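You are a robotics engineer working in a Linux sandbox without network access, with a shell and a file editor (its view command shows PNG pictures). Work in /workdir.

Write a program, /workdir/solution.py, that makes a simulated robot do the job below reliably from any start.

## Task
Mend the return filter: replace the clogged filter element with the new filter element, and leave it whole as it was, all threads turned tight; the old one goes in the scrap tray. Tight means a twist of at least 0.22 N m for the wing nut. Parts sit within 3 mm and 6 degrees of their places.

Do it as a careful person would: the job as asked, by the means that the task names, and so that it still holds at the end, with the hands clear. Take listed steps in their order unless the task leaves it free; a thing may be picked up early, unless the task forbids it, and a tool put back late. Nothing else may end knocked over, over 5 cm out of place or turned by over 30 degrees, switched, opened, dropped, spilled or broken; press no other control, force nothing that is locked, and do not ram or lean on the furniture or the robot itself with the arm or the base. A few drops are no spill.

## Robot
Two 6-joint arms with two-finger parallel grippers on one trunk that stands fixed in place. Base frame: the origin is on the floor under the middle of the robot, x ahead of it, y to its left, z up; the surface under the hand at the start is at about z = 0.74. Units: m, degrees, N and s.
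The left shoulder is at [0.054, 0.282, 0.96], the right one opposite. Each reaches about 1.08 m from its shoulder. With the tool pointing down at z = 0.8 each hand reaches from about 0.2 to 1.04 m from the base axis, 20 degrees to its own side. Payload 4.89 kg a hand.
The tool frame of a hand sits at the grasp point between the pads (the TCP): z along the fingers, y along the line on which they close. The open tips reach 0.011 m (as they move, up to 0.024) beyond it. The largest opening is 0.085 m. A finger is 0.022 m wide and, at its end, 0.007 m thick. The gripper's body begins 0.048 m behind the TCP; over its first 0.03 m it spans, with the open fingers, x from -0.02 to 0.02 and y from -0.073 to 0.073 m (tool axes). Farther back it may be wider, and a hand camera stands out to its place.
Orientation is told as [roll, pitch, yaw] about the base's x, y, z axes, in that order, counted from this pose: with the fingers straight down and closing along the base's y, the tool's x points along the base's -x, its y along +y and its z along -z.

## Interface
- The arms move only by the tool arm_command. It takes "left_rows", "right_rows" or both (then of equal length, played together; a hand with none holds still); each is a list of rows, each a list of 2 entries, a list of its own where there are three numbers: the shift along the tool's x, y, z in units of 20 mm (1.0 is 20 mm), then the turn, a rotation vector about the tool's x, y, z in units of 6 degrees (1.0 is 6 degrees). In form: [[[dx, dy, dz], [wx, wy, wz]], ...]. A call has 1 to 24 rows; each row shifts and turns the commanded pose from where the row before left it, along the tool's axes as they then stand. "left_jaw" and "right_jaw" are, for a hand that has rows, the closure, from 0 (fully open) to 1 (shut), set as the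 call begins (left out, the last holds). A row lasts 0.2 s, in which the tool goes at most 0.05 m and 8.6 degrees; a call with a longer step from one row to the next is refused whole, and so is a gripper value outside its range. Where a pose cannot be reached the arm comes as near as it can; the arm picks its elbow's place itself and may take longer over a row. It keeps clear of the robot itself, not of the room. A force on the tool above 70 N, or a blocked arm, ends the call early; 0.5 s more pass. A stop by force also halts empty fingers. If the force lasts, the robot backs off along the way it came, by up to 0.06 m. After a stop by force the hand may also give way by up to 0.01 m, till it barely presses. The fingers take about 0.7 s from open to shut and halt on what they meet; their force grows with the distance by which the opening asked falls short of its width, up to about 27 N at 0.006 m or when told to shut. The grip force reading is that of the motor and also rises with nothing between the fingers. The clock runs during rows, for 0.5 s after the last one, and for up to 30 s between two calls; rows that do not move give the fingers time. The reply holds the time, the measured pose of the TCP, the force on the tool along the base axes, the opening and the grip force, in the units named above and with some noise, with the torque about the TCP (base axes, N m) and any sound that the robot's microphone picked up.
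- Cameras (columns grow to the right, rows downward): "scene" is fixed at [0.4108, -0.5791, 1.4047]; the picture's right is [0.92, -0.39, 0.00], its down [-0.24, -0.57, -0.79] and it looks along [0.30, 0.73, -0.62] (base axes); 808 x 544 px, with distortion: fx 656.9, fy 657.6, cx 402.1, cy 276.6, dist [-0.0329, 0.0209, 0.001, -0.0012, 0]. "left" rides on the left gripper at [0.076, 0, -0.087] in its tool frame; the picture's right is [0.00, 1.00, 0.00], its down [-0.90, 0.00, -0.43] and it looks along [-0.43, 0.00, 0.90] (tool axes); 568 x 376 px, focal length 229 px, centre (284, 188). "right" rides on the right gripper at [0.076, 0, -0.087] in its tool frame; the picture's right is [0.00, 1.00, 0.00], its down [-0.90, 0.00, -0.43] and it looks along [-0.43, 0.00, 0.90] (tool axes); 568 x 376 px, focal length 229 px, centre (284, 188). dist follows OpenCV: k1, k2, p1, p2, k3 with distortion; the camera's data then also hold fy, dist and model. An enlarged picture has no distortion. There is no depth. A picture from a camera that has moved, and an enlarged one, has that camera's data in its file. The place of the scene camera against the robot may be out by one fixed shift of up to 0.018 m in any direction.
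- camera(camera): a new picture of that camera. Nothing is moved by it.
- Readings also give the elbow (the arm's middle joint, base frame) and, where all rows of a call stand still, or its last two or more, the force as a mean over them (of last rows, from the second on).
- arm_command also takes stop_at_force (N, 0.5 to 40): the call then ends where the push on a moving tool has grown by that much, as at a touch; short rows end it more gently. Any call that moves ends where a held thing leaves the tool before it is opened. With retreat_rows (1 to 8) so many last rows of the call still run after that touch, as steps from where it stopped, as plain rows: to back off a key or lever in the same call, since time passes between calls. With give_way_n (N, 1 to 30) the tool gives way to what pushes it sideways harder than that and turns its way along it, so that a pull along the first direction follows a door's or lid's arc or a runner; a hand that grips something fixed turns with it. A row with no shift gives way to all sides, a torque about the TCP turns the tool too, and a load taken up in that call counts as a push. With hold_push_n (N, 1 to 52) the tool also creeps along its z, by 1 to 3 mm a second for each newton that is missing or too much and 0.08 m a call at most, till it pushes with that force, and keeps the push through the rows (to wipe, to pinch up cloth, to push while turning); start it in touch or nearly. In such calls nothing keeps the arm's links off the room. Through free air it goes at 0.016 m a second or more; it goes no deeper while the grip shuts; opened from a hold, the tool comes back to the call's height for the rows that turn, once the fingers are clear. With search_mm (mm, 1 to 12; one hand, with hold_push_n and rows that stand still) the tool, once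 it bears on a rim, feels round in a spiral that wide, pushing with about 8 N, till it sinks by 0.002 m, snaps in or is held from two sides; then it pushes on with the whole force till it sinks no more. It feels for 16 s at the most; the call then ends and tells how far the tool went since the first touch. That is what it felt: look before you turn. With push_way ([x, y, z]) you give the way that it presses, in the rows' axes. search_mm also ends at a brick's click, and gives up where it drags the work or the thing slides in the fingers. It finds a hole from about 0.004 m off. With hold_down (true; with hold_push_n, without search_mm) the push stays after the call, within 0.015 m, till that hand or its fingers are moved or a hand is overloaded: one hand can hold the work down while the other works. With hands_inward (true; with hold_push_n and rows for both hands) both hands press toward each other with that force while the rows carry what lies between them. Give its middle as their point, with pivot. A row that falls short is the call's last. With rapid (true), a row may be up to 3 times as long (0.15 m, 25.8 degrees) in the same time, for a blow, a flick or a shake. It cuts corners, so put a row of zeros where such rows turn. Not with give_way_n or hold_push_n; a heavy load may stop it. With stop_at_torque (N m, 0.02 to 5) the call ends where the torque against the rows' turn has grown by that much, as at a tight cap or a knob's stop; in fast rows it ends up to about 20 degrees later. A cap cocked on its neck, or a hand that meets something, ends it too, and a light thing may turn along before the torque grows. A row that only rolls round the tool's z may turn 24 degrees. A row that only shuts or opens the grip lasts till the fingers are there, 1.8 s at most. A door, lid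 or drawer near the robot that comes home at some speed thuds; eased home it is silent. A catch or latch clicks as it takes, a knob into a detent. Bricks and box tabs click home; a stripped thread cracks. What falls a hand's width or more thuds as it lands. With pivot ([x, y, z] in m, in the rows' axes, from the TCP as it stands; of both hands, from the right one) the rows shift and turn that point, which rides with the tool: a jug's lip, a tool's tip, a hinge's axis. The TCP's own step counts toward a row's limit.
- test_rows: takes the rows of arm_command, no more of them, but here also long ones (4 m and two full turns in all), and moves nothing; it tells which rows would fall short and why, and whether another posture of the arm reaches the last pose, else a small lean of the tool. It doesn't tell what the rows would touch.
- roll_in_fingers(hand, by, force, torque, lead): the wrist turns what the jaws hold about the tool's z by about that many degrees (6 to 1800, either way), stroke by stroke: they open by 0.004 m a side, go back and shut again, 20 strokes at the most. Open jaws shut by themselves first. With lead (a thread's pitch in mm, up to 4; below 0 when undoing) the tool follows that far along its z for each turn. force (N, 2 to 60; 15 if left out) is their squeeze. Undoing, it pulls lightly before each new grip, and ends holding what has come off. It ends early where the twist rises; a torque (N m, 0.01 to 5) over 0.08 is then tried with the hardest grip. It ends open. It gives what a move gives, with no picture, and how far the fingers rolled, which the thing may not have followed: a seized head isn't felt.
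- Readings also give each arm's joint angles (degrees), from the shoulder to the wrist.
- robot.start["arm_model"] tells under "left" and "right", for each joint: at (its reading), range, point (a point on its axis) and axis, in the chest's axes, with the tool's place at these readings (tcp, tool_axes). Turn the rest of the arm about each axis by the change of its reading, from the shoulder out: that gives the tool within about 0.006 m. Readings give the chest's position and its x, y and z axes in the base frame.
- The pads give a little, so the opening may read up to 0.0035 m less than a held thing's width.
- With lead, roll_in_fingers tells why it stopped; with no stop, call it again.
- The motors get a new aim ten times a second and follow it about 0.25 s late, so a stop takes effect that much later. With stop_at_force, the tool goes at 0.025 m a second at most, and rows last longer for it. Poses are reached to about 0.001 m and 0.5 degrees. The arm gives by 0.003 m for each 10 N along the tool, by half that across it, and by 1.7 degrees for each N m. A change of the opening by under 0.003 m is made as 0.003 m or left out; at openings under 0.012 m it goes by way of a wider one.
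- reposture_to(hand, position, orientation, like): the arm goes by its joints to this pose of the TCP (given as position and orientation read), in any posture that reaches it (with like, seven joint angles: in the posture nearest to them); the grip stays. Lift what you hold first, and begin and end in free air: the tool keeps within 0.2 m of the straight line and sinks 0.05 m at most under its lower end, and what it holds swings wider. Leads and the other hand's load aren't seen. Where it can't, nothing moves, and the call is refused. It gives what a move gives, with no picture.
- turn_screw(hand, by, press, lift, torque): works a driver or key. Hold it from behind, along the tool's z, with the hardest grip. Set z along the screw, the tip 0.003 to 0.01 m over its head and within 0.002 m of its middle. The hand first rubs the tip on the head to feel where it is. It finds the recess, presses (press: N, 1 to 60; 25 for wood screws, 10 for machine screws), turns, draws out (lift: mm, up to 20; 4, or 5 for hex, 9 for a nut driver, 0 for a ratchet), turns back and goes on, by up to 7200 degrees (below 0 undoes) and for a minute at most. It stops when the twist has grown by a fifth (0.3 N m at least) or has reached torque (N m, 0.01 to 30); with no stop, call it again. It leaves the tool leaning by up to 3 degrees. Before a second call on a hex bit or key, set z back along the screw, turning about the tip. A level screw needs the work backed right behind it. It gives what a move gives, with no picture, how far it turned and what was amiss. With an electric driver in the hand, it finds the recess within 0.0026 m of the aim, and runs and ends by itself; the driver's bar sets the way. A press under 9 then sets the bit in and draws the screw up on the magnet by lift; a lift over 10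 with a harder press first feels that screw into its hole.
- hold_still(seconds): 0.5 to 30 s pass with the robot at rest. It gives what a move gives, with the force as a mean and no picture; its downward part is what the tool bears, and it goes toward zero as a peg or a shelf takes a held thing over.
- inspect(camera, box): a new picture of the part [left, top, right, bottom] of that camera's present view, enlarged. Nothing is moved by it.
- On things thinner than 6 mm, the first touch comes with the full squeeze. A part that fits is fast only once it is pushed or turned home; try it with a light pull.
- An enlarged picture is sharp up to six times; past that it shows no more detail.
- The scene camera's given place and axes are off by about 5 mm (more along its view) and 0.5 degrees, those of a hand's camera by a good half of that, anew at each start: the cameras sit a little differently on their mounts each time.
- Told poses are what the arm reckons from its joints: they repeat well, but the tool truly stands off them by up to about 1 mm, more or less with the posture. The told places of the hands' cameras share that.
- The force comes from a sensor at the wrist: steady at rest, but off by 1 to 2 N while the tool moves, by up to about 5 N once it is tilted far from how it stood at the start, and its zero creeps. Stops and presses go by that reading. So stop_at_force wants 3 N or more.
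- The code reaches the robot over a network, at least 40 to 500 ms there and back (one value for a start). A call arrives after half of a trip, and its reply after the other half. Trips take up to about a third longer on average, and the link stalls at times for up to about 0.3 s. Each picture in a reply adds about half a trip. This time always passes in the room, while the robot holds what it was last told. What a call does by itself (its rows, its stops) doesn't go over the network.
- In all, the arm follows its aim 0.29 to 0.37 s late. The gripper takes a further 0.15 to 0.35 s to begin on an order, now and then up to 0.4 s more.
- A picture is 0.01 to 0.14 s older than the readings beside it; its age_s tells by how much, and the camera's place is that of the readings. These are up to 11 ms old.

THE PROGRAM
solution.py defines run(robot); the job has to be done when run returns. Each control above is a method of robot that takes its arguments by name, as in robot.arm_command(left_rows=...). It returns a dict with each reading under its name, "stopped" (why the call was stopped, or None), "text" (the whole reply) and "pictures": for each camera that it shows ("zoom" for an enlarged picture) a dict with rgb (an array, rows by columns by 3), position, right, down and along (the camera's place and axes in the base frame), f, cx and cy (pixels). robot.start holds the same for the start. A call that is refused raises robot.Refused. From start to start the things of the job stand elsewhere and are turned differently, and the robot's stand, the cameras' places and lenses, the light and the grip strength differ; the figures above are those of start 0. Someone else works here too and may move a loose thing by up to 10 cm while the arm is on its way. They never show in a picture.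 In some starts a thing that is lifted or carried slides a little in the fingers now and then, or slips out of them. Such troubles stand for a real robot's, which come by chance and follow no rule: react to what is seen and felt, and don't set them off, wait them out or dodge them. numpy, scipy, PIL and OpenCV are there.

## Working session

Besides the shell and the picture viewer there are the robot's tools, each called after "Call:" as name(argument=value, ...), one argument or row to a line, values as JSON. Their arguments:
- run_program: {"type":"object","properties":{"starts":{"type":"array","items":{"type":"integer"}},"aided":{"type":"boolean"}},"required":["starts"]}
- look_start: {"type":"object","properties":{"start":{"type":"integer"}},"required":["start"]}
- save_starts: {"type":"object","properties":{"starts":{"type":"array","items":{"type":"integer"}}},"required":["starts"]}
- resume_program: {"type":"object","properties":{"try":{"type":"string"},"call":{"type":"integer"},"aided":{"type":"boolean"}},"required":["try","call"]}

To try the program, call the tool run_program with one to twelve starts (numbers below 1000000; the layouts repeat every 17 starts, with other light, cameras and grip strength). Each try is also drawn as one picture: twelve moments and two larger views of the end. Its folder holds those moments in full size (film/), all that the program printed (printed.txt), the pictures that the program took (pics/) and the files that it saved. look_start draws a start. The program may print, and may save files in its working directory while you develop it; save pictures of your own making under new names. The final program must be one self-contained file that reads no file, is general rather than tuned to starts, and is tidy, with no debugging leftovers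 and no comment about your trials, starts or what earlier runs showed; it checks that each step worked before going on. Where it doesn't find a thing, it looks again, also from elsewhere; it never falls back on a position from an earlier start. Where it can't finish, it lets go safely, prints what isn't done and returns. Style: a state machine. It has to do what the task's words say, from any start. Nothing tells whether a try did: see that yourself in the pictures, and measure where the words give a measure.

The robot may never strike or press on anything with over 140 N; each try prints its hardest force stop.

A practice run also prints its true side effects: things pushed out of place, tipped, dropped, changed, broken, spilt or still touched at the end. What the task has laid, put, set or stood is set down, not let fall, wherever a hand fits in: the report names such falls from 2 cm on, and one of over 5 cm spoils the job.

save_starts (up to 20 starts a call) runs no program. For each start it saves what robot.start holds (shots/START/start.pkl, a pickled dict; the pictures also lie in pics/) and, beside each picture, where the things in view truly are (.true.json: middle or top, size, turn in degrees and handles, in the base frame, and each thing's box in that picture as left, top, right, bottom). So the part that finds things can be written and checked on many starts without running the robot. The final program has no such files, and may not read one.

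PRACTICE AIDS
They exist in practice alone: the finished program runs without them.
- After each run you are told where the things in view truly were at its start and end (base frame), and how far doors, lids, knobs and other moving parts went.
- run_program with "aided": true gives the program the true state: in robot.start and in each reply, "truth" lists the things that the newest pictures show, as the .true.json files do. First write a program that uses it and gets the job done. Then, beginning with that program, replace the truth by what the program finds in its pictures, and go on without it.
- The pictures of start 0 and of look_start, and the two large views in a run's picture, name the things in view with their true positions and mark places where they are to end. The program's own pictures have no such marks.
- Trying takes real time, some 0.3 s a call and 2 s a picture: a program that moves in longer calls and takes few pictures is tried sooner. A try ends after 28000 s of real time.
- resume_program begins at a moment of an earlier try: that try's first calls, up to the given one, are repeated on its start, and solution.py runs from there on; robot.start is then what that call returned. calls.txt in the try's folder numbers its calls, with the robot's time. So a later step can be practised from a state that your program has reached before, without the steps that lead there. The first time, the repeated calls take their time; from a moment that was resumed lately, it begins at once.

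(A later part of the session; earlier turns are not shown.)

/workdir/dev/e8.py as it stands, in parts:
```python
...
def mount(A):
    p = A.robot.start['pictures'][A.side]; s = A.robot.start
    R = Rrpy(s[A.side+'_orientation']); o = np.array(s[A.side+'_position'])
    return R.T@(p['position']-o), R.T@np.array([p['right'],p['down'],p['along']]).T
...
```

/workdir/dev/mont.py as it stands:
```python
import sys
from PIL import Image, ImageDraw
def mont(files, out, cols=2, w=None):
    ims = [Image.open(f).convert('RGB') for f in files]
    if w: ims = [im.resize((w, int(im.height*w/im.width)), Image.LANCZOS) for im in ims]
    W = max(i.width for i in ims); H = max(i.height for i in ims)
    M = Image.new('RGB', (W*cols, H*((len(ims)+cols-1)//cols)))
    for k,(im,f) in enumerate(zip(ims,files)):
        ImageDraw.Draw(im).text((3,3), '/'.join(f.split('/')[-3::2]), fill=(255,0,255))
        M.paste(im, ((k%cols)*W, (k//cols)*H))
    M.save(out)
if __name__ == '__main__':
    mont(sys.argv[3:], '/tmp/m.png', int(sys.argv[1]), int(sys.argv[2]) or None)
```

View /tmp/m.png

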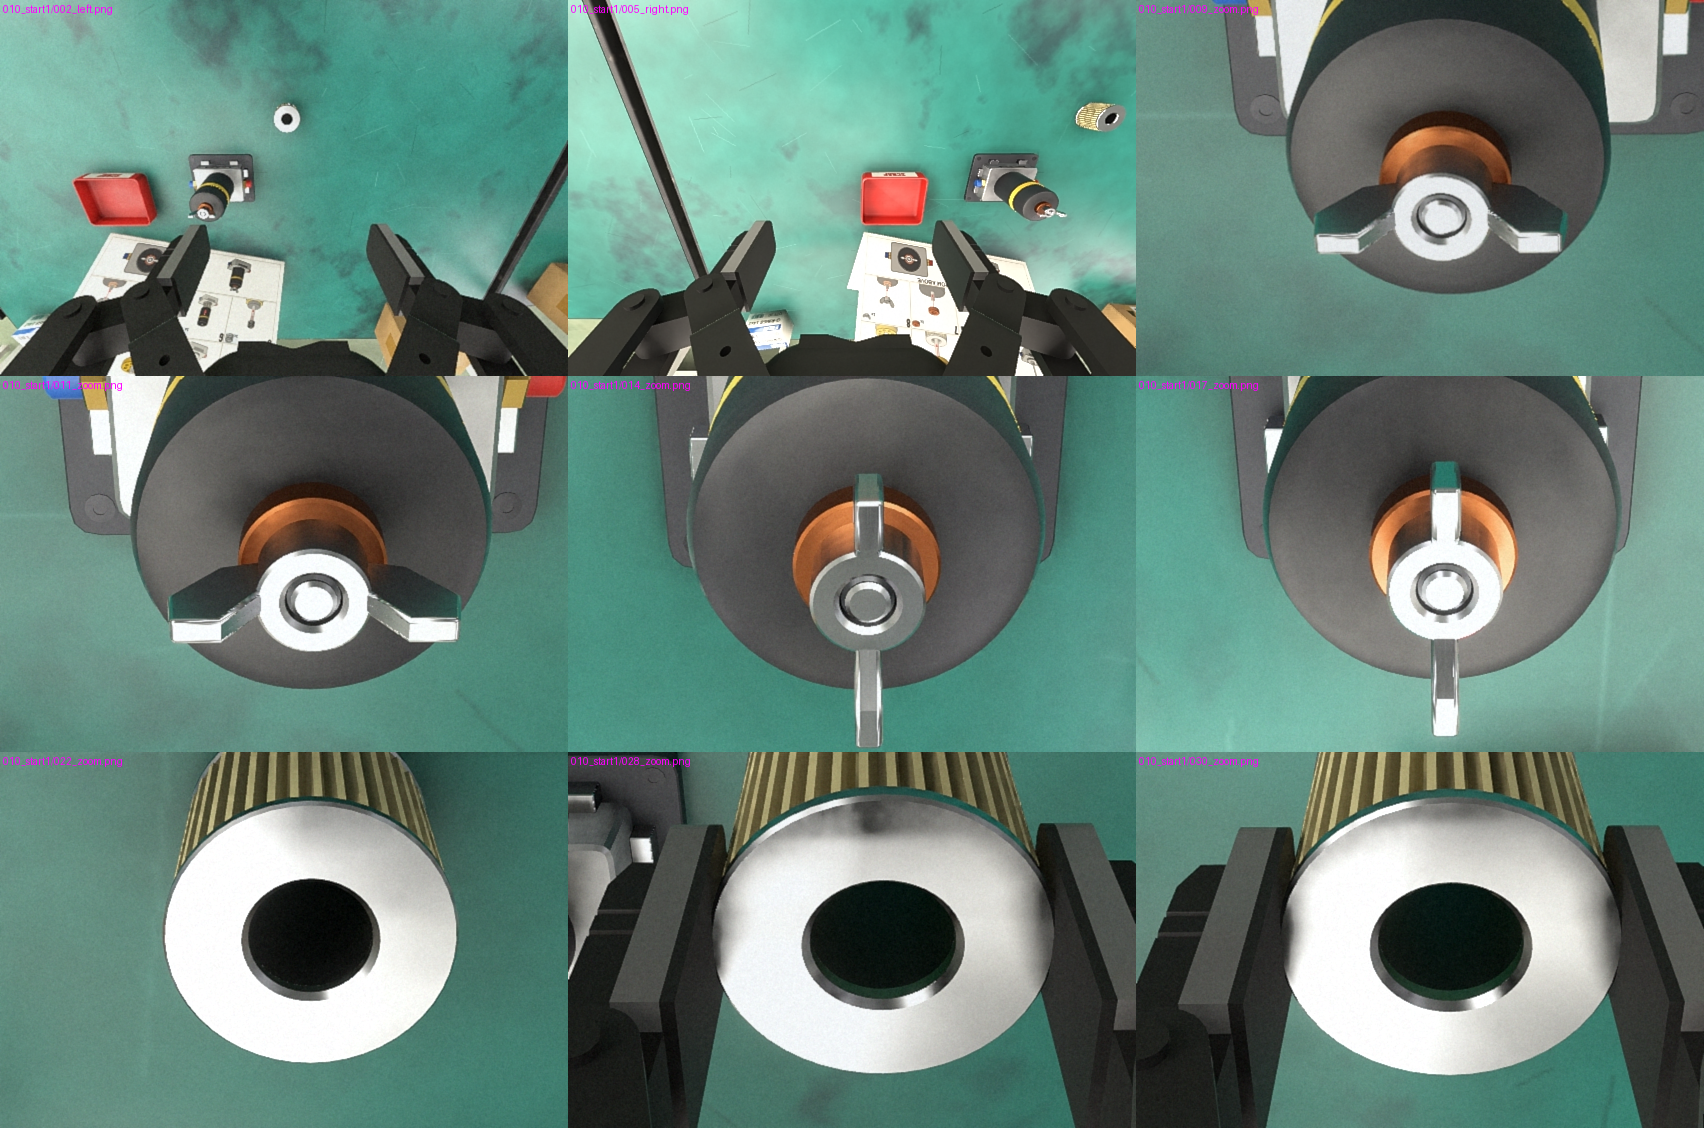

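```bash
cd /workdir; for r in 004 005 006 007 008 009; do echo $r: $(ls runs/${r}_start0/pics/*.png | xargs -n1 basename | tr '\n' ' '); done; python3 dev/mont.py 5 380 runs/005_start0/pics/*zoom.png
```

```text
004: 000_left.png 000_right.png 000_scene.png 038_left.png 047_left.png 056_left.png 065_left.png 074_left.png 083_left.png 092_left.png 100_left.png 109_left.png 117_left.png 125_left.png 133_left.png 142_left.png 143_zoom.png
005: 144_zoom.png 147_zoom.png 154_zoom.png 155_left.png 159_zoom.png 164_zoom.png 165_left.png 172_zoom.png 176_zoom.png 180_zoom.png 182_left.png 183_scene.png 189_zoom.png 193_zoom.png 194_left.png 196_zoom.png 197_scene.png
006: 200_scene.png 202_zoom.png 206_zoom.png 213_zoom.png 216_zoom.png 221_zoom.png 228_zoom.png 231_zoom.png 235_zoom.png 242_zoom.png 245_zoom.png 250_zoom.png 256_zoom.png 260_zoom.png 263_zoom.png 268_zoom.png 274_zoom.png
007: 276_zoom.png 286_zoom.png 291_zoom.png 296_zoom.png 303_zoom.png 314_zoom.png 324_zoom.png 335_zoom.png 341_zoom.png 347_zoom.png 357_zoom.png 362_zoom.png 368_zoom.png 375_zoom.png
008: 376_zoom.png 381_zoom.png 385_zoom.png 394_zoom.png 403_zoom.png 459_zoom.png 475_zoom.png 478_zoom.png
009: 479_zoom.png 488_zoom.png 494_zoom.png 497_zoom.png 501_zoom.png
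```

View /tmp/m.png

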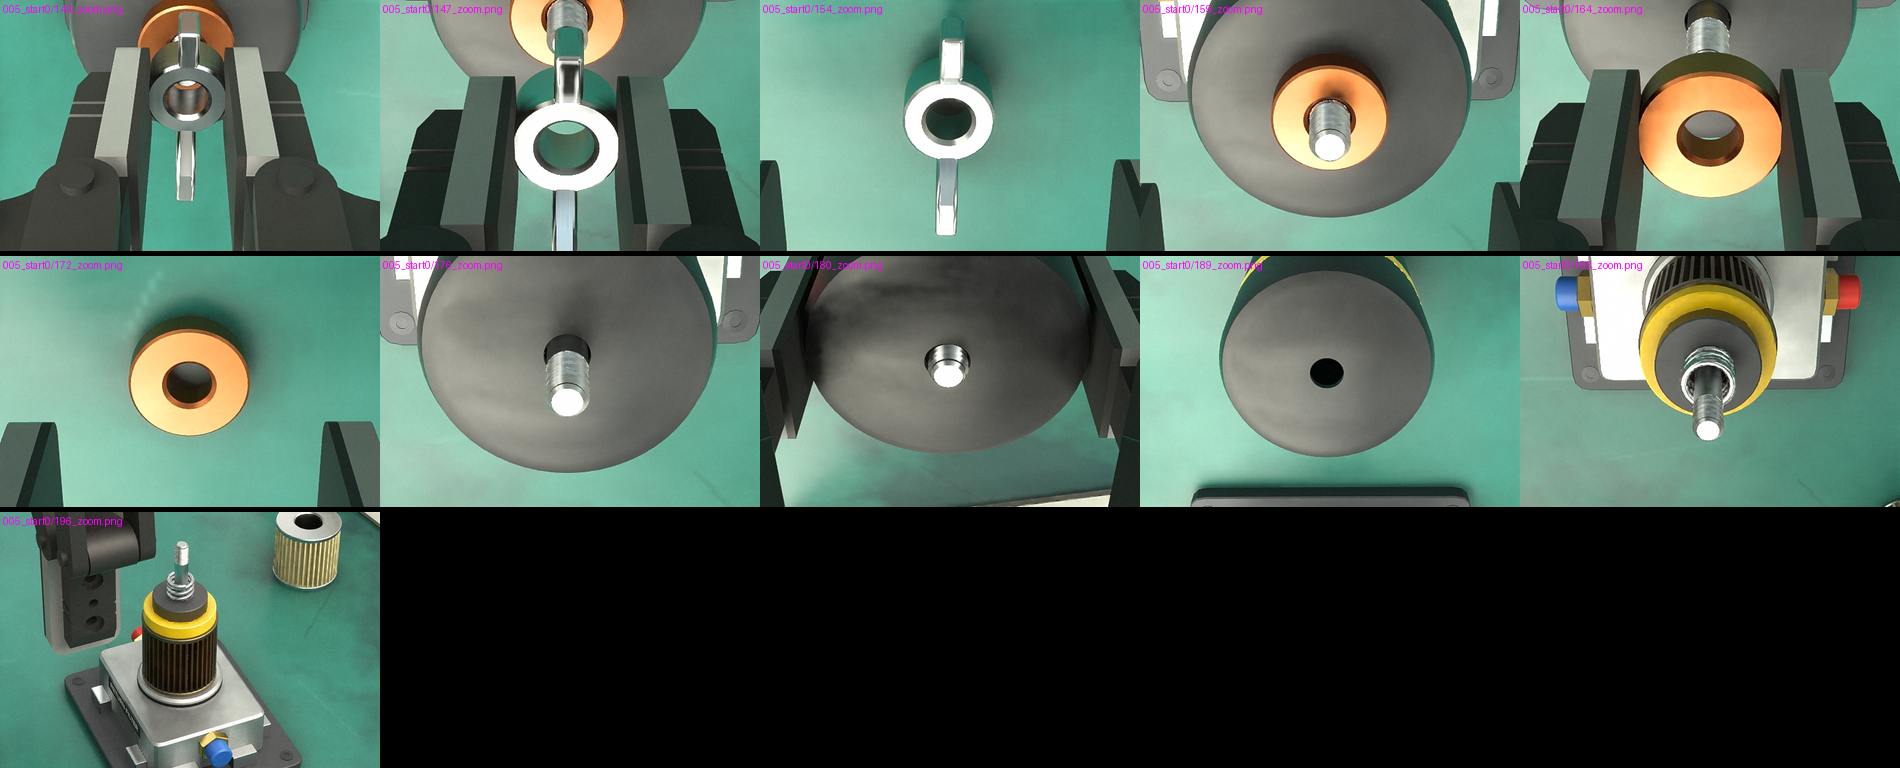

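```bash
cd /workdir; python3 dev/mont.py 5 380 runs/006_start0/pics/*zoom.png runs/007_start0/pics/{276,286,291,296}_zoom.png
```

```text
(no output)
```

View /tmp/m.png

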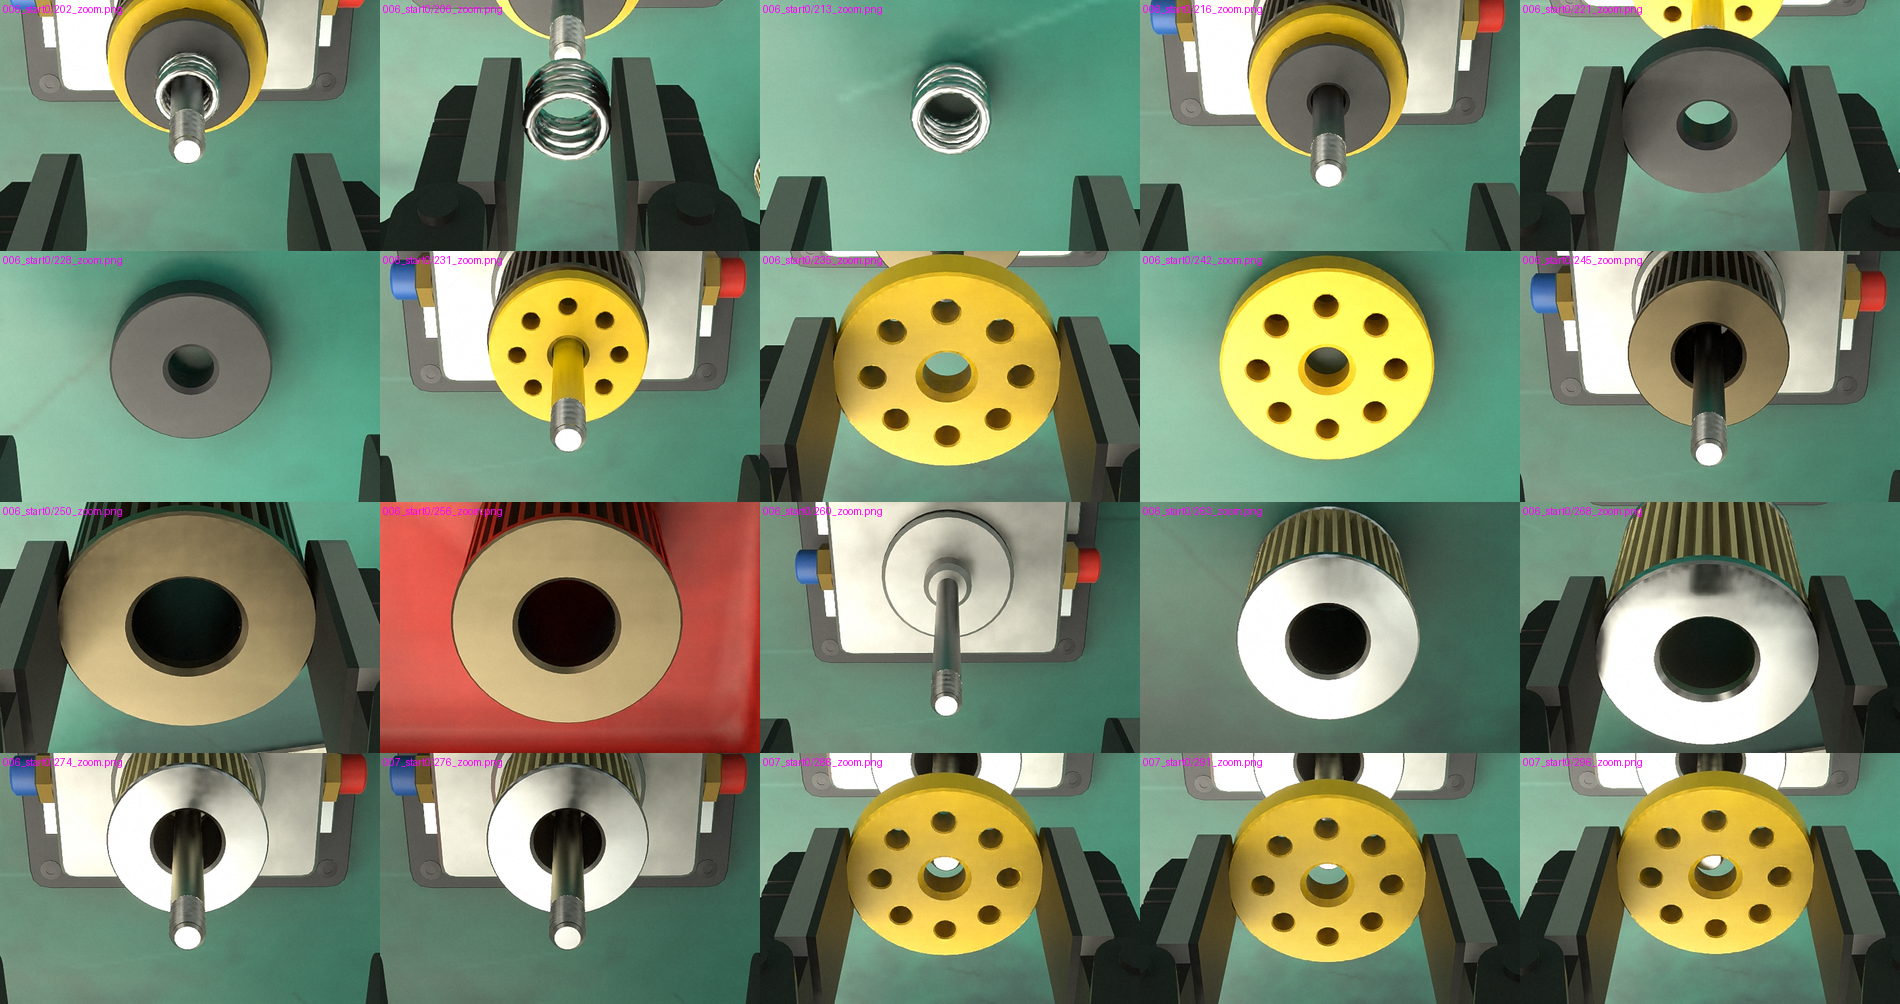

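```bash
cd /workdir; sed -n 1,12p runs/010_start1/calls.txt | cut -c1-220; grep -n -i "zoom\|inspect" runs/006_start0/calls.txt | head -5 | cut -c1-200; sed -n 1,40p runs/006_start0/printed.txt | cut -c1-170; python3 - <<'E'
import pickle
s=pickle.load(open('/workdir/shots/3/start.pkl','rb'))
print(list(s.keys()))
print({k:(v if k!='rgb' else v.shape) for k,v in s['pictures']['scene'].items()})
print(s['arm_model']['left'])
for i in range(17):
    s=pickle.load(open(f'/workdir/shots/{i}/start.pkl','rb')); print(i,s['left_position'],s['right_position'],s['left_orientation'],s['pictures']['left']['f'],s['pictures']['right']['f'])
E
```

```text
1 2.5 s arm_command
2 2.9 s camera
3 5.1 s arm_command
4 5.5 s camera
5 8.4 s arm_command
6 10.6 s arm_command
7 11.0 s inspect
8 12.8 s arm_command
9 13.2 s inspect
10 16.8 s arm_command
11 17.1 s inspect
12 22.9 s arm_command
117:117 168.0 s inspect
120:120 172.4 s inspect
126:126 182.2 s inspect
130:130 186.9 s inspect
135:135 194.1 s inspect
go t=237.5 p=[0.6844, 0.0399, 0.9204] e=[-0.6 -0.1  0.4] o=[0.1, -0.1, -0.1] F=[0.3, 0.1, -0.4] T=[-0.01, 0.06, -0.02] op=0.0384 g=0.1 j6=20.7 stop=None
      T element spring [0.684, 0.04, 0.851] yaw -90.0 tilt 0 [0.845, 0.857]
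go t=240.4 p=[0.6843, 0.0398, 0.8716] e=[-0.7 -0.2  0.7] o=[0.1, -0.1, -0.1] F=[-0.5, -0.1, 0.2] T=[0.0, -0.07, 0.0] op=0.0384 g=0.0 j6=20.7 stop=None
jaw 0.0 t=241.9 p=[0.6843, 0.0398, 0.8716] e=[-0.7 -0.2  0.7] o=[0.1, -0.1, -0.1] F=[-0.4, -0.1, 0.1] T=[0.01, -0.05, 0.0] op=0.018 g=26.5 j6=20.7 stop=None
go t=244.9 p=[0.6844, 0.0397, 0.9215] e=[-0.6 -0.3  0.6] o=[0.1, -0.1, -0.1] F=[0.2, 0.2, -0.5] T=[-0.05, 0.03, 0.0] op=0.018 g=26.8 j6=20.7 stop=None
      T element spring [0.684, 0.04, 0.901] yaw -90.0 tilt 0 [0.895, 0.907]
go t=248.1 p=[0.5998, 0.3299, 0.9291] e=[-0.2 -0.1 -0.9] o=[0.1, -0.1, -0.1] F=[0.0, -0.2, -0.3] T=[0.01, 0.01, -0.01] op=0.018 g=27.0 j6=-4.8 stop=None
go t=250.1 p=[0.6003, 0.3301, 0.7712] e=[ 0.3  0.1 -0.7] o=[0.1, -0.1, -0.1] F=[0.2, 0.0, -0.1] T=[-0.01, 0.03, -0.02] op=0.018 g=26.6 j6=-4.8 stop=None
touch t=252.1 p=[0.6004, 0.3303, 0.7666] e=[0.4 0.3 0. ] o=[0.1, -0.1, -0.1] F=[0.1, 0.0, 0.8] T=[0.0, 0.02, 0.01] op=0.018 g=26.3 j6=-4.8 stop=stopped in row 7 (
jaw 0.038 t=253.5 p=[0.6004, 0.3302, 0.7666] e=[0.4 0.2 0. ] o=[0.1, -0.1, -0.1] F=[0.1, -0.3, 0.4] T=[0.04, 0.02, 0.0] op=0.0377 g=0.1 j6=-4.8 stop=None
go t=254.7 p=[0.6, 0.33, 0.8114] e=[ 0.   0.  -0.6] o=[0.1, -0.1, -0.1] F=[-0.4, -0.2, -0.8] T=[0.02, -0.05, -0.03] op=0.0377 g=0.1 j6=-4.8 stop=None
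      T element spring [0.6, 0.33, 0.746] yaw -90.0 tilt 0 [0.74, 0.752]
go t=256.4 p=[0.5996, 0.3298, 0.93] e=[-0.4 -0.2 -0. ] o=[0.1, -0.1, -0.1] F=[0.0, 0.1, -0.4] T=[-0.02, 0.01, -0.03] op=0.0377 g=0.0 j6=-4.8 stop=None
go t=259.4 p=[0.6843, 0.0395, 0.9206] e=[-0.7 -0.5  0.6] o=[0.2, 0.0, -0.1] F=[-0.2, 0.2, 0.1] T=[-0.04, -0.01, -0.01] op=0.0527 g=0.1 j6=20.8 stop=None
      T magnet ring [0.684, 0.04, 0.841] yaw -90.0 tilt 0 [0.837, 0.845]
go t=261.6 p=[0.6842, 0.0398, 0.8626] e=[-0.8 -0.2  0.6] o=[0.1, -0.1, -0.1] F=[0.1, 0.1, 0.4] T=[-0.03, 0.03, 0.01] op=0.0527 g=0.0 j6=20.8 stop=None
jaw 0.0 t=263.8 p=[0.6844, 0.0397, 0.8624] e=[-0.6 -0.3  0.4] o=[0.1, -0.1, -0.1] F=[0.2, -0.1, 0.6] T=[0.02, 0.03, 0.0] op=0.032 g=26.6 j6=20.8 stop=None
go t=266.9 p=[0.684, 0.0396, 0.9201] e=[-1.  -0.4  0.1] o=[0.1, -0.1, -0.1] F=[-0.1, -0.2, -0.8] T=[0.05, 0.0, -0.03] op=0.032 g=26.8 j6=20.7 stop=None
      T magnet ring [0.684, 0.04, 0.899] yaw -90.0 tilt 0 [0.895, 0.903]
go t=270.1 p=[0.53, 0.3305, 0.9296] e=[ 0.   0.5 -0.4] o=[-0.1, 0.1, -0.1] F=[0.2, -0.4, -1.1] T=[0.05, 0.03, -0.02] op=0.032 g=26.5 j6=-5.7 stop=None
go t=272.1 p=[0.5291, 0.3298, 0.7705] e=[-0.9 -0.2 -0.5] o=[0.0, 0.1, -0.1] F=[0.0, -0.3, -0.6] T=[0.03, 0.01, 0.0] op=0.032 g=26.9 j6=-5.6 stop=None
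touch t=274.3 p=[0.5292, 0.33, 0.7654] e=[-0.8 -0.   0. ] o=[0.0, 0.1, -0.1] F=[0.3, -0.5, 0.2] T=[0.04, 0.04, 0.0] op=0.032 g=26.9 j6=-5.6 stop=stopped in row 7 (
jaw 0.052000000000000005 t=275.7 p=[0.5292, 0.3301, 0.7654] e=[-0.8  0.1  0. ] o=[-0.1, 0.1, -0.1] F=[0.3, -0.5, -0.2] T=[0.06, 0.07, 0.0] op=0.0524 g=0.1 j6=-5.6 stop=No
go t=276.9 p=[0.5293, 0.3302, 0.8083] e=[-0.7  0.2  0.3] o=[0.0, 0.0, -0.1] F=[0.3, 0.1, -0.7] T=[-0.03, 0.04, -0.02] op=0.0524 g=0.0 j6=-5.6 stop=None
      T magnet ring [0.529, 0.33, 0.744] yaw -90.0 tilt 0 [0.74, 0.748]
go t=278.9 p=[0.5293, 0.3303, 0.9299] e=[-0.7  0.3 -0.1] o=[-0.1, 0.1, -0.1] F=[0.1, -0.1, -0.4] T=[0.0, 0.01, -0.02] op=0.0524 g=0.1 j6=-5.6 stop=None
go t=281.8 p=[0.6844, 0.0395, 0.9208] e=[-0.6 -0.5  0.8] o=[0.1, 0.2, -0.1] F=[-0.1, 0.2, -0.1] T=[-0.05, 0.01, -0.01] op=0.0626 g=0.0 j6=20.7 stop=None
      T bypass disc [0.684, 0.04, 0.833] yaw -90.0 tilt 0 [0.829, 0.837]
go t=284.2 p=[0.6842, 0.0397, 0.8536] e=[-0.8 -0.3  0.7] o=[0.0, 0.1, -0.1] F=[0.0, -0.1, 0.6] T=[0.0, 0.02, 0.01] op=0.0626 g=0.0 j6=20.6 stop=None
jaw 0.0 t=286.4 p=[0.6842, 0.0397, 0.8536] e=[-0.8 -0.3  0.7] o=[-0.1, 0.1, -0.1] F=[0.2, -0.1, 0.7] T=[0.01, 0.03, 0.0] op=0.0422 g=27.0 j6=20.6 stop=None
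go t=289.9 p=[0.6841, 0.0398, 0.9189] e=[-0.9 -0.2  0. ] o=[-0.1, 0.1, -0.1] F=[0.2, 0.0, -0.7] T=[-0.01, 0.04, -0.03] op=0.0422 g=26.6 j6=20.6 stop=None
      T bypass disc [0.684, 0.04, 0.898] yaw -90.0 tilt 0 [0.894, 0.903]
go t=292.9 p=[0.6793, 0.2904, 0.9296] e=[-0.7  0.4 -0.4] o=[-0.1, 0.1, -0.1] F=[0.5, -0.2, -0.6] T=[0.02, 0.06, 0.0] op=0.0422 g=26.8 j6=-0.5 stop=None
go t=294.9 p=[0.6798, 0.2898, 0.769] e=[-0.2 -0.2 -0.9] o=[-0.1, 0.1, -0.1] F=[0.3, -0.3, 0.6] T=[0.03, 0.06, 0.0] op=0.0422 g=26.8 j6=-0.5 stop=None
touch t=297.2 p=[0.6797, 0.2897, 0.7647] e=[-0.3 -0.3  0. ] o=[-0.1, 0.1, -0.1] F=[0.1, 0.0, 0.4] T=[-0.01, 0.03, 0.01] op=0.0422 g=26.5 j6=-0.5 stop=stopped in row 8 (
jaw 0.062 t=298.7 p=[0.6798, 0.2897, 0.7647] e=[-0.2 -0.3  0. ] o=[-0.1, 0.1, -0.1] F=[0.2, 0.0, 0.1] T=[-0.02, 0.03, 0.0] op=0.0626 g=0.0 j6=-0.5 stop=None
go t=299.9 p=[0.6792, 0.29, 0.8076] e=[-0.8  0.  -0.4] o=[-0.1, 0.1, -0.1] F=[0.5, 0.1, -1.1] T=[-0.03, 0.06, -0.02] op=0.0626 g=0.0 j6=-0.5 stop=None
      T bypass disc [0.68, 0.29, 0.744] yaw -90.0 tilt 0 [0.74, 0.748]
go t=301.9 p=[0.6792, 0.2897, 0.9296] e=[-0.8 -0.3 -0.4] o=[-0.1, 0.1, -0.1] F=[-0.4, 0.1, -0.5] T=[-0.03, -0.04, -0.01] op=0.0626 g=0.1 j6=-0.5 stop=None
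go t=304.4 p=[0.6839, 0.0398, 0.9208] e=[-1.1 -0.2  0.8] o=[0.1, 0.1, -0.1] F=[-0.1, 0.4, -0.5] T=[-0.06, 0.01, 0.0] op=0.0656 g=0.1 j6=20.7 stop=None
['stopped', 'text', 'clock', 'left_position', 'left_orientation', 'left_ft_force', 'left_ft_torque', 'left_opening', 'left_grasp_force', 'left_joint angles', 'left_elbow', 'right_position', 'right_orientation', 'right_ft_force', 'right_ft_torque', 'right_opening', 'right_grasp_force', 'right_joint angles', 'right_elbow', 'chest position', 'chest axes', 'pictures', 'arm_model']
{'position': array([0.4259, 0.5101, 1.5726]), 'right': array([-0.8043, -0.5942,  0.    ]), 'down': array([-0.452 ,  0.6118, -0.6492]), 'along': array([ 0.3858, -0.5221, -0.7606]), 'f': 694.8, 'cx': 402.1, 'cy': 276.6, 'fy': 695.6, 'dist': array([-0.0329,  0.0209,  0.001 , -0.0012,  0.    ]), 'model': 'radial', 'age_s': 0.116, 'rgb': (544, 808, 3)}
{'at': [-4.84, -4.91, 0.0, 105.71, 100.79, 89.98, -4.86], 'range': [[-170.0, 170.0], [-95.0, 112.0], [0.0, 0.0], [2.0, 164.0], [-66.0, 273.0], [-170.0, 170.0], [-175.0, 175.0]], 'point': [[0.06, 0.42, 0.0], [0.0716, 0.2825, 0.0], [0.0716, 0.2825, 0.0], [0.0244, 0.41, 0.4234], [0.408, 0.4424, 0.35], [0.4188, 0.3159, 0.35], [0.5184, 0.3243, 0.25]], 'axis': [[0.0, 0.0, -1.0], [-0.0843, 0.9964, 0.0], [0.0, 0.0, 0.0], [-0.0843, 0.9964, 0.0], [0.0843, -0.9964, 0.0], [0.9964, 0.0843, -0.0002], [0.0002, 0.0003, 1.0]], 'slides': [False, False, False, False, False, False, False], 'tcp': [0.5184, 0.3242, 0.1079], 'tool_axes': [[-1.0, 0.0004, 0.0002], [0.0004, 1.0, -0.0003], [-0.0002, -0.0003, -1.0]]}
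0 [0.5473, 0.263, 1.107] [0.5202, -0.2078, 1.1044] [0.0, 0.0, 0.0] 229.3 229.3
1 [0.6635, 0.4201, 1.0489] [0.5718, -0.2152, 1.1033] [0.0, 0.0, 0.1] 229.3 229.3
2 [0.5991, 0.2445, 1.1366] [0.5878, -0.24, 1.135] [0.0, 0.0, 0.0] 229.3 229.3
3 [0.5185, 0.3242, 1.068] [0.5223, -0.2042, 1.1416] [0.0, 0.0, 0.0] 229.3 229.3
4 [0.5067, 0.2393, 1.1465] [0.5296, -0.1827, 1.1247] [0.0, 0.0, 0.0] 229.3 229.3
5 [0.5291, 0.1848, 1.0746] [0.5776, -0.2254, 1.119] [0.0, 0.0, 0.0] 229.3 229.3
6 [0.5939, 0.4139, 1.102] [0.5304, -0.181, 1.0861] [0.0, 0.0, 0.0] 229.3 229.3
7 [0.5538, 0.3106, 1.1183] [0.5467, -0.1217, 1.1306] [0.0, 0.0, 0.0] 229.3 229.3
8 [0.6192, 0.337, 1.07] [0.5365, -0.1622, 1.0509] [0.0, -0.1, 0.0] 229.3 229.3
9 [0.5127, 0.2259, 1.1468] [0.6399, -0.3429, 1.0745] [0.0, 0.0, -0.1] 229.3 229.3
10 [0.5343, 0.1673, 1.0812] [0.5748, -0.2514, 1.1368] [-0.1, 0.0, 0.0] 229.3 229.3
11 [0.492, 0.2683, 1.1189] [0.5397, -0.1506, 1.0555] [-0.1, 0.0, 0.0] 229.3 229.3
12 [0.5257, 0.1948, 1.1282] [0.5874, -0.2479, 1.1119] [0.0, 0.0, 0.0] 229.3 229.3
13 [0.5418, 0.3888, 1.1151] [0.5268, -0.1899, 1.0906] [0.0, 0.0, 0.0] 229.3 229.3
14 [0.6744, 0.3401, 1.0725] [0.5296, -0.1846, 1.0956] [0.0, 0.0, 0.0] 229.3 229.3
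15 [0.6774, 0.4279, 1.0474] [0.5383, -0.156, 1.0693] [-0.1, 0.0, 0.0] 229.3 229.3
16 [0.5485, 0.1181, 1.0409] [0.5556, -0.3747, 1.0591] [0.0, -0.1, 0.0] 229.3 229.3
```

```bash
cd /workdir; cat > dev/vt.py <<'E'
import json, numpy as np, cv2
from PIL import Image
def load(path):
    j = json.load(open(path.replace('.png','.json')))
    p = {k:(np.array(v,float) if isinstance(v,list) else v) for k,v in j.items()}
    p['rgb'] = np.array(Image.open(path).convert('RGB')); return p
def rectify(p, c, z, half, n=600):
    g = np.linspace(-half, half, n)
    X, Y = np.meshgrid(c[0]+g, c[1]+g, indexing='ij')
    d = np.stack([X,Y,np.full_like(X,z)],-1)-p['position']
    w = d@p['along']
    u = p['cx']+p['f']*(d@p['right'])/w-0.5; v = p['cy']+p['f']*(d@p['down'])/w-0.5
    return cv2.remap(p['rgb'], u.astype('f4'), v.astype('f4'), cv2.INTER_CUBIC)
E
cat > /tmp/a.py <<'E'
import sys; sys.path.insert(0,'/workdir/dev')
from vt import *
items=[('005_start0/pics/154',(.6,.25),.751,.024),('005_start0/pics/172',(.53,.25),.747,.016),('005_start0/pics/189',(.529,.04),.825,.035),
('006_start0/pics/213',(.6,.33),.752,.016),('006_start0/pics/228',(.529,.33),.748,.024),('006_start0/pics/242',(.68,.29),.748,.028),
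('006_start0/pics/263',(.828,.149),.784,.028),('006_start0/pics/260',(.684,.04),.881,.008),('010_start1/pics/014',(.835,.09),.881,.012)]
ims=[]
for f,c,z,h in items:
    im=rectify(load('/workdir/runs/'+f+'_zoom.png'),c,z,h)
    cv2.putText(im,f'{h*2000:.0f}mm',(5,20),0,0.7,(255,0,255),2)
    ims.append(im)
Image.fromarray(np.vstack([np.hstack(ims[i:i+3]) for i in (0,3,6)])).resize((1500,1500)).save('/tmp/m.png')
E
python3 /tmp/a.py
```

```text
(no output)
```

View /tmp/m.png

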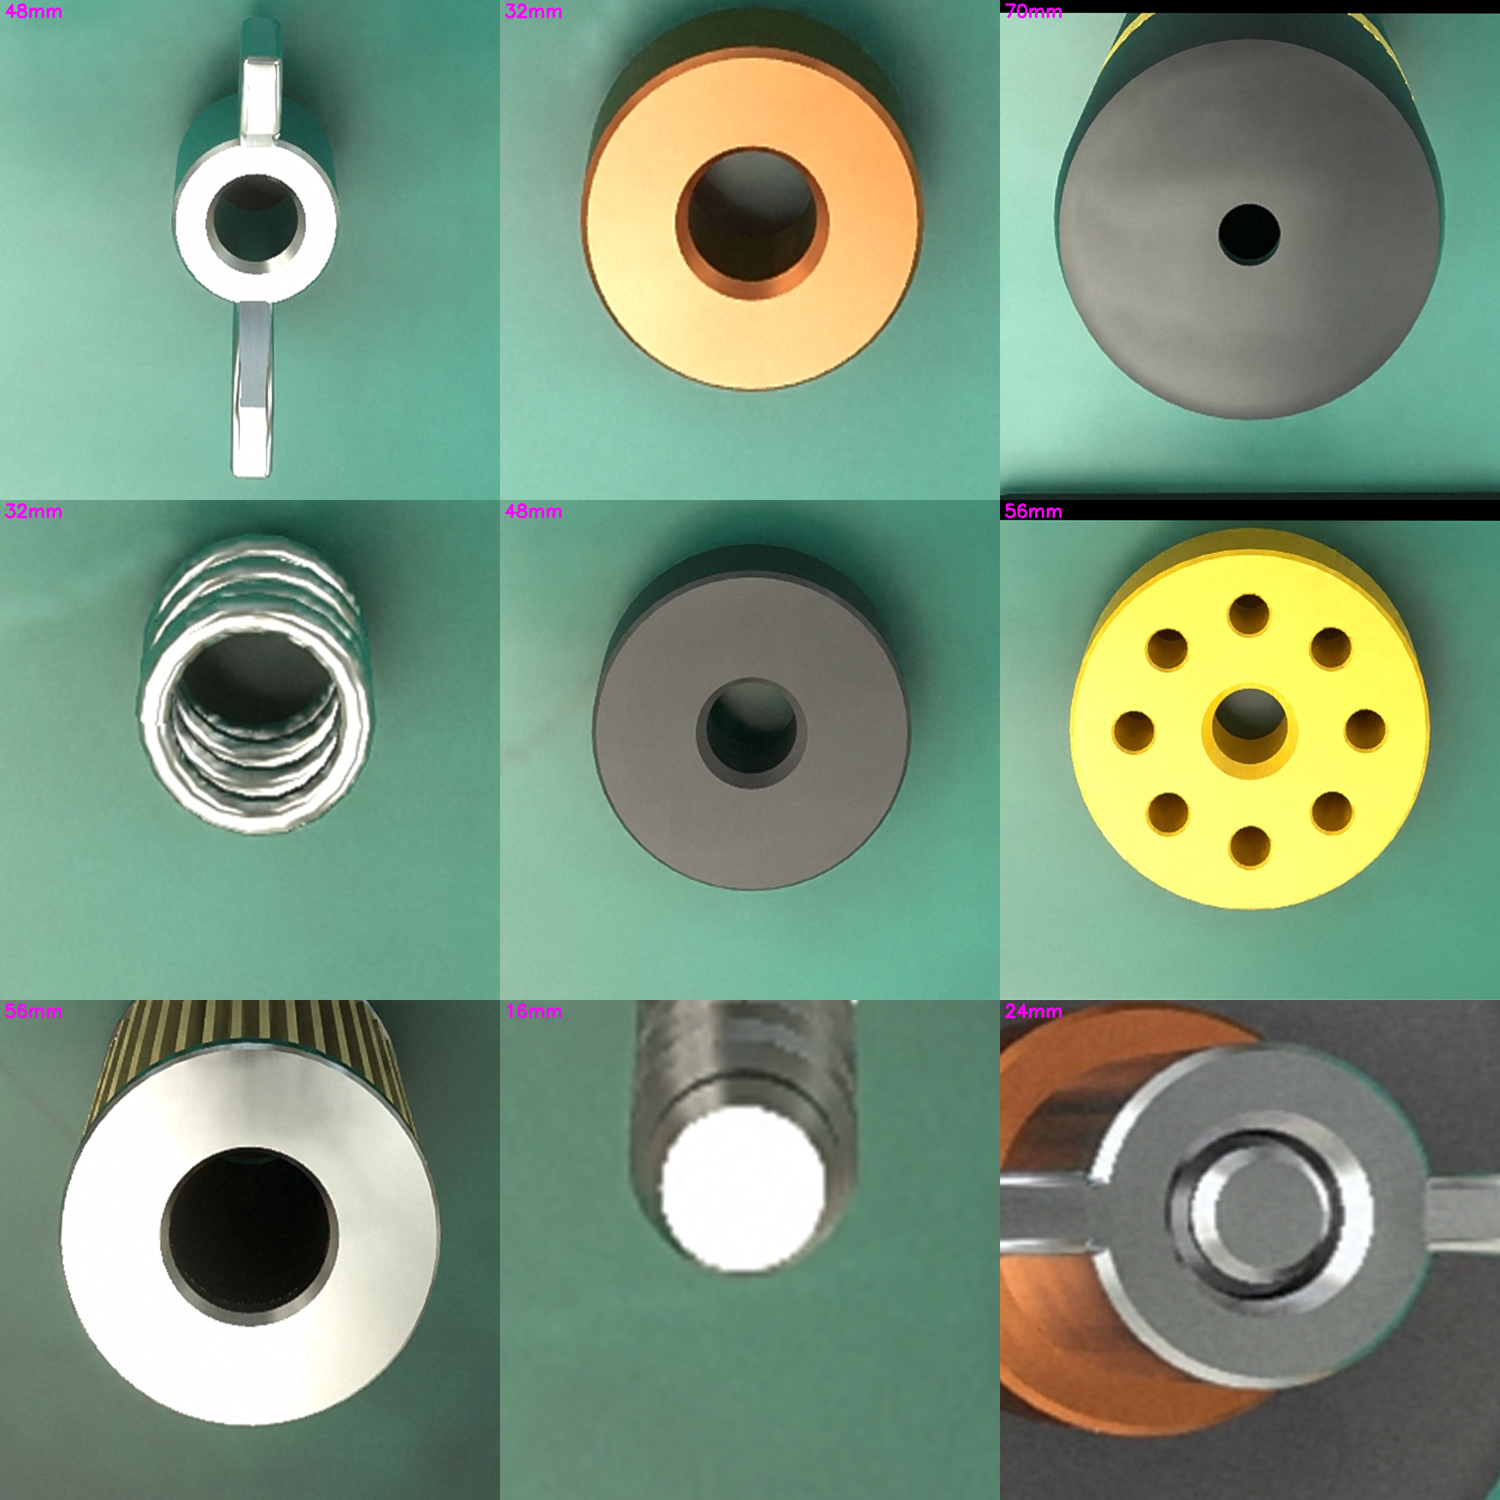

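```bash
cd /workdir; cat > dev/v1.py <<'E'
import math
from collections import namedtuple
import cv2
import numpy as np
from scipy import ndimage, optimize
from scipy.spatial.transform import Rotation
UP = np.array([0., 0., 1.])
def unit(v):
    return v / np.linalg.norm(v, axis=-1, keepdims=True)

class View:
    def __init__(self, picture, mount=np.zeros(6)):
        axes = np.column_stack([picture[k] for k in ("right", "down", "along")])
        self.place = picture["position"] + axes @ mount[:3]
        self.axes = axes @ Rotation.from_rotvec(mount[3:]).as_matrix()
        self.rgb, self.f = picture["rgb"], picture["f"]
        self.middle = np.array([picture["cx"], picture["cy"]])
    def pixels(self, points):
        local = (points - self.place) @ self.axes
        return self.middle + self.f * local[..., :2] / np.maximum(local[..., 2:], 1e-3)

class Plan:
    """A picture redrawn as seen from straight above, true to scale on one level."""
    def __init__(self, view, centre, half, cell=None):
        self.view, self.centre = view, np.asarray(centre, float)
        self.cell = cell or max((self.centre - view.place) @ view.axes[:, 2] / view.f, half / 350)
        self.n = int(half / self.cell)
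        index = np.moveaxis(np.indices((2 * self.n + 1,) * 2), 0, -1)
        self.points = self.point(index)
        px = (view.pixels(self.points) - 0.5).astype(np.float32)
        self.rgb = cv2.remap(view.rgb, px, None, cv2.INTER_CUBIC, borderMode=cv2.BORDER_REPLICATE)
        self.seen = np.all((px >= 0) & (px <= np.array(view.rgb.shape[1::-1]) - 1), axis=-1)
    def point(self, index):
        flat = (np.asarray(index) - self.n) * self.cell
        return self.centre + np.concatenate([flat, np.zeros_like(flat[..., :1])], axis=-1)
    def index(self, points):
        rays = points - self.view.place
        hits = self.view.place + rays * (self.centre[2] - self.view.place[2]) / rays[..., 2:]
        return (hits - self.centre)[..., :2] / self.cell + self.n
    def edges(self, blur):
        smooth = cv2.GaussianBlur(self.rgb.astype(np.float32), (0, 0), 1.0)
        across, down = (cv2.Sobel(smooth, cv2.CV_32F, *d) for d in ((1, 0), (0, 1)))
        best = np.argmax(across ** 2 + down ** 2, axis=-1)[..., None]
        across, down = (np.take_along_axis(g, best, -1)[..., 0] for g in (across, down))
        noise = np.median(np.hypot(across, down)[self.seen]) + 2
        thin = cv2.Canny((8 * across).astype(np.int16), (8 * down).astype(np.int16), 8 * 1.6 * noise, 8 * 3 * noise, L2gradient=True)
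        self.thin = thin
        angle = 2 * np.arctan2(across, down)
        field = np.dstack([np.cos(angle), np.sin(angle)]) * ((thin > 0) & self.seen)[..., None]
        return cv2.GaussianBlur(field.astype(np.float32), (0, 0), blur) * blur * math.sqrt(2 * math.pi)

def outline(rings, count=120):
    """points (relative to the face's middle), doubled normals, weights"""
    angle = np.linspace(0, 2 * math.pi, count, endpoint=False)
    out = np.column_stack([np.cos(angle), np.sin(angle), 0 * angle])
    pts = np.concatenate([(r * out - d * UP) / 1000 for r, d, s in rings])
    outs = np.tile(out, (len(rings), 1))
    side = np.repeat([s for r, d, s in rings], count)
    return pts, outs, side
Fit = namedtuple('Fit', 'centre tilt score')
def fit(view, rings, guess, span, drops=(0,), hinge=None, sharp=0.00015, many=1):
    guess = np.asarray(guess, float)
    size = max(r for r, d, s in rings) / 1000 + max(d for r, d, s in rings) / 1000
    plan = Plan(view, guess, span + size + 0.003 + max(map(abs, drops)))
    field = plan.edges(max(1.0, sharp / plan.cell))
    pts, outs, side = outline(rings, 240)
    keep = side * (outs @ (view.place - guess)) >= 0
    pts, outs = pts[keep], outs[keep]
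    twice = 2 * np.arctan2(outs[:, 1], outs[:, 0])
    way = np.column_stack([np.cos(twice), np.sin(twice)]) / len(pts)
    best = (-1, None)
    for drop in drops:
        mid = guess - drop * UP
        at = plan.index(mid)
        rel = np.rint(plan.index(mid + pts) - at).astype(int)
        m = np.abs(rel).max()
        kernel = np.zeros((2 * m + 1, 2 * m + 1, 2), np.float32)
        np.add.at(kernel, tuple((rel + m).T), way)
        score = sum(cv2.filter2D(field[..., k], -1, kernel[..., k], borderType=cv2.BORDER_CONSTANT) for k in (0, 1))
        score[np.linalg.norm(plan.points - plan.point(at), axis=-1) > span] = -1
        peak = np.unravel_index(np.argmax(score), score.shape)
        if score[peak] > best[0]:
            ray = plan.point(peak) - view.place
            best = score[peak], view.place + ray * (mid[2] - view.place[2]) / ray[2]
    start = best[1]
    along = (start - view.place) / (start - view.place)[2]
    moves = np.array([[plan.cell, 0, 0], [0, plan.cell, 0], along * plan.cell * 5])
    free = 2 + (len(drops) > 1) + (hinge is not None)
    def pose(q):
        q = np.concatenate([q, np.zeros(4 - len(q))])
        return start + q[:3] @ moves, q[3]
    def miss(q):
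        centre, tilt = pose(q)
        turned = pts if hinge is None else Rotation.from_rotvec(hinge * math.radians(tilt)).apply(pts)
        at = plan.index(centre + turned).T
        return -sum(ndimage.map_coordinates(field[..., k], at, order=1) @ way[:, k] for k in (0, 1))
    r = optimize.minimize(miss, np.zeros(free), method='Nelder-Mead', options=dict(initial_simplex=np.vstack([np.zeros(free), np.eye(free)]), xatol=0.05, fatol=1e-4))
    fit.plan = plan; fit.pts = pts
    return Fit(*pose(r.x), -r.fun)
def draw(f, size=380):
    p = fit.plan; im = p.rgb.copy(); im[p.thin > 0] = (0, 0, 255)
    k = size / im.shape[0]; im = cv2.resize(im, (size, size), interpolation=cv2.INTER_AREA)
    for a, b in (p.index(f.centre + fit.pts)[::3] + .5) * k:
        if 0 <= a < size and 0 <= b < size: im[int(a), int(b)] = (255, 0, 0)
    cv2.putText(im, f'{f.score:.2f}', (5, 20), 0, 0.6, (255, 0, 255), 2)
    return im
def grid(ims, cols):
    from PIL import Image
    ims = ims + [np.zeros_like(ims[0])] * (-len(ims) % cols)
    Image.fromarray(np.vstack([np.hstack(ims[i:i + cols]) for i in range(0, len(ims), cols)])).save('/tmp/m.png')
R = dict(
 nut=[(8.0,0,0),(8.5,.5,1),(5.05,0,0),(4.25,.8,-1)],
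 collar=[(11.05,0,0),(11.5,.5,1),(5.2,0,0),(4.35,.8,-1),(11.5,6.5,1)],
 housing=[(28.4,0,0),(4.55,0,0)],
 spring=[(9,1.1,0),(6.7,1.1,0),(9,11,1)],
 magnet=[(15.6,0,0),(16,.5,1),(5.6,0,0),(4.55,1,-1)],
 bypass=[(20.7,0,0),(21.15,.5,1),(5.7,0,0),(4.5,1.2,-1)],
 element=[(22,0,0),(22.3,.4,1),(10.45,0,0),(9.4,1,-1)],
 stud=[(2.75,0,0),(3.9,1.2,1)],
)
E
cat > /tmp/a.py <<'E'
import sys,time; sys.path.insert(0,'/workdir/dev')
from vt import *; from v1 import *
np.set_printoptions(precision=2,suppress=True)
items=[('nut','005_start0/pics/154',(.6,.25,.751)),('collar','005_start0/pics/172',(.53,.25,.747)),('housing','005_start0/pics/189',(.529,.04,.825)),
('spring','006_start0/pics/213',(.6,.33,.752)),('magnet','006_start0/pics/228',(.529,.33,.748)),('bypass','006_start0/pics/242',(.68,.29,.748)),
('element','006_start0/pics/263',(.828,.149,.784)),('stud','006_start0/pics/260',(.684,.04,.881)),
('collar','005_start0/pics/159',(.684,.04,.870)),('housing','005_start0/pics/176',(.684,.04,.863)),('spring','006_start0/pics/202',(.684,.04,.857)),('magnet','006_start0/pics/216',(.684,.04,.845)),
('bypass','006_start0/pics/231',(.684,.04,.837)),('element','006_start0/pics/245',(.684,.04,.829)),('element','006_start0/pics/274',(.684,.04,.829))]
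ims=[]
for n,f,c in items:
    v=View(load('/workdir/runs/'+f+'_zoom.png'))
    t=time.time(); r=fit(v,R[n],c,0.006,drops=np.arange(-3,7.1,1)/1000 if n not in('stud','spring') else (0.003,))
    print(n,(r.centre-c)*1000,round(r.score,2),round(time.time()-t,2)); ims.append(draw(r))
grid(ims,5)
E
python3 /tmp/a.py
```

```text
nut [ 0.49  0.59 -5.4 ] 0.96 0.25
collar [ 1.48  0.12 -5.87] 1.04 0.36
housing [ 1.03 -0.15 -6.1 ] 0.69 0.34
spring [-0.12  1.23 -3.  ] 0.54 0.06
magnet [ 1.29  0.12 -5.73] 1.03 0.32
bypass [ 1.14 -0.05 -6.25] 0.94 0.61
element [ 1.61 -0.1  -6.23] 0.91 0.32
stud [-0.2  -0.26 -3.  ] 0.7 0.01
collar [ 1.5   0.1  -5.64] 0.79 0.34
housing [  3.82   0.12 -10.87] 0.51 0.73
spring [ 0.05 -0.57 -3.  ] 0.33 0.04
magnet [ 0.91 -0.08 -5.  ] 0.69 0.19
bypass [ 1.4  -0.03 -5.43] 0.67 0.25
element [ 1.77 -0.33 -6.78] 0.77 0.24
element [ 2.61 -0.17 -6.52] 0.79 0.24
```

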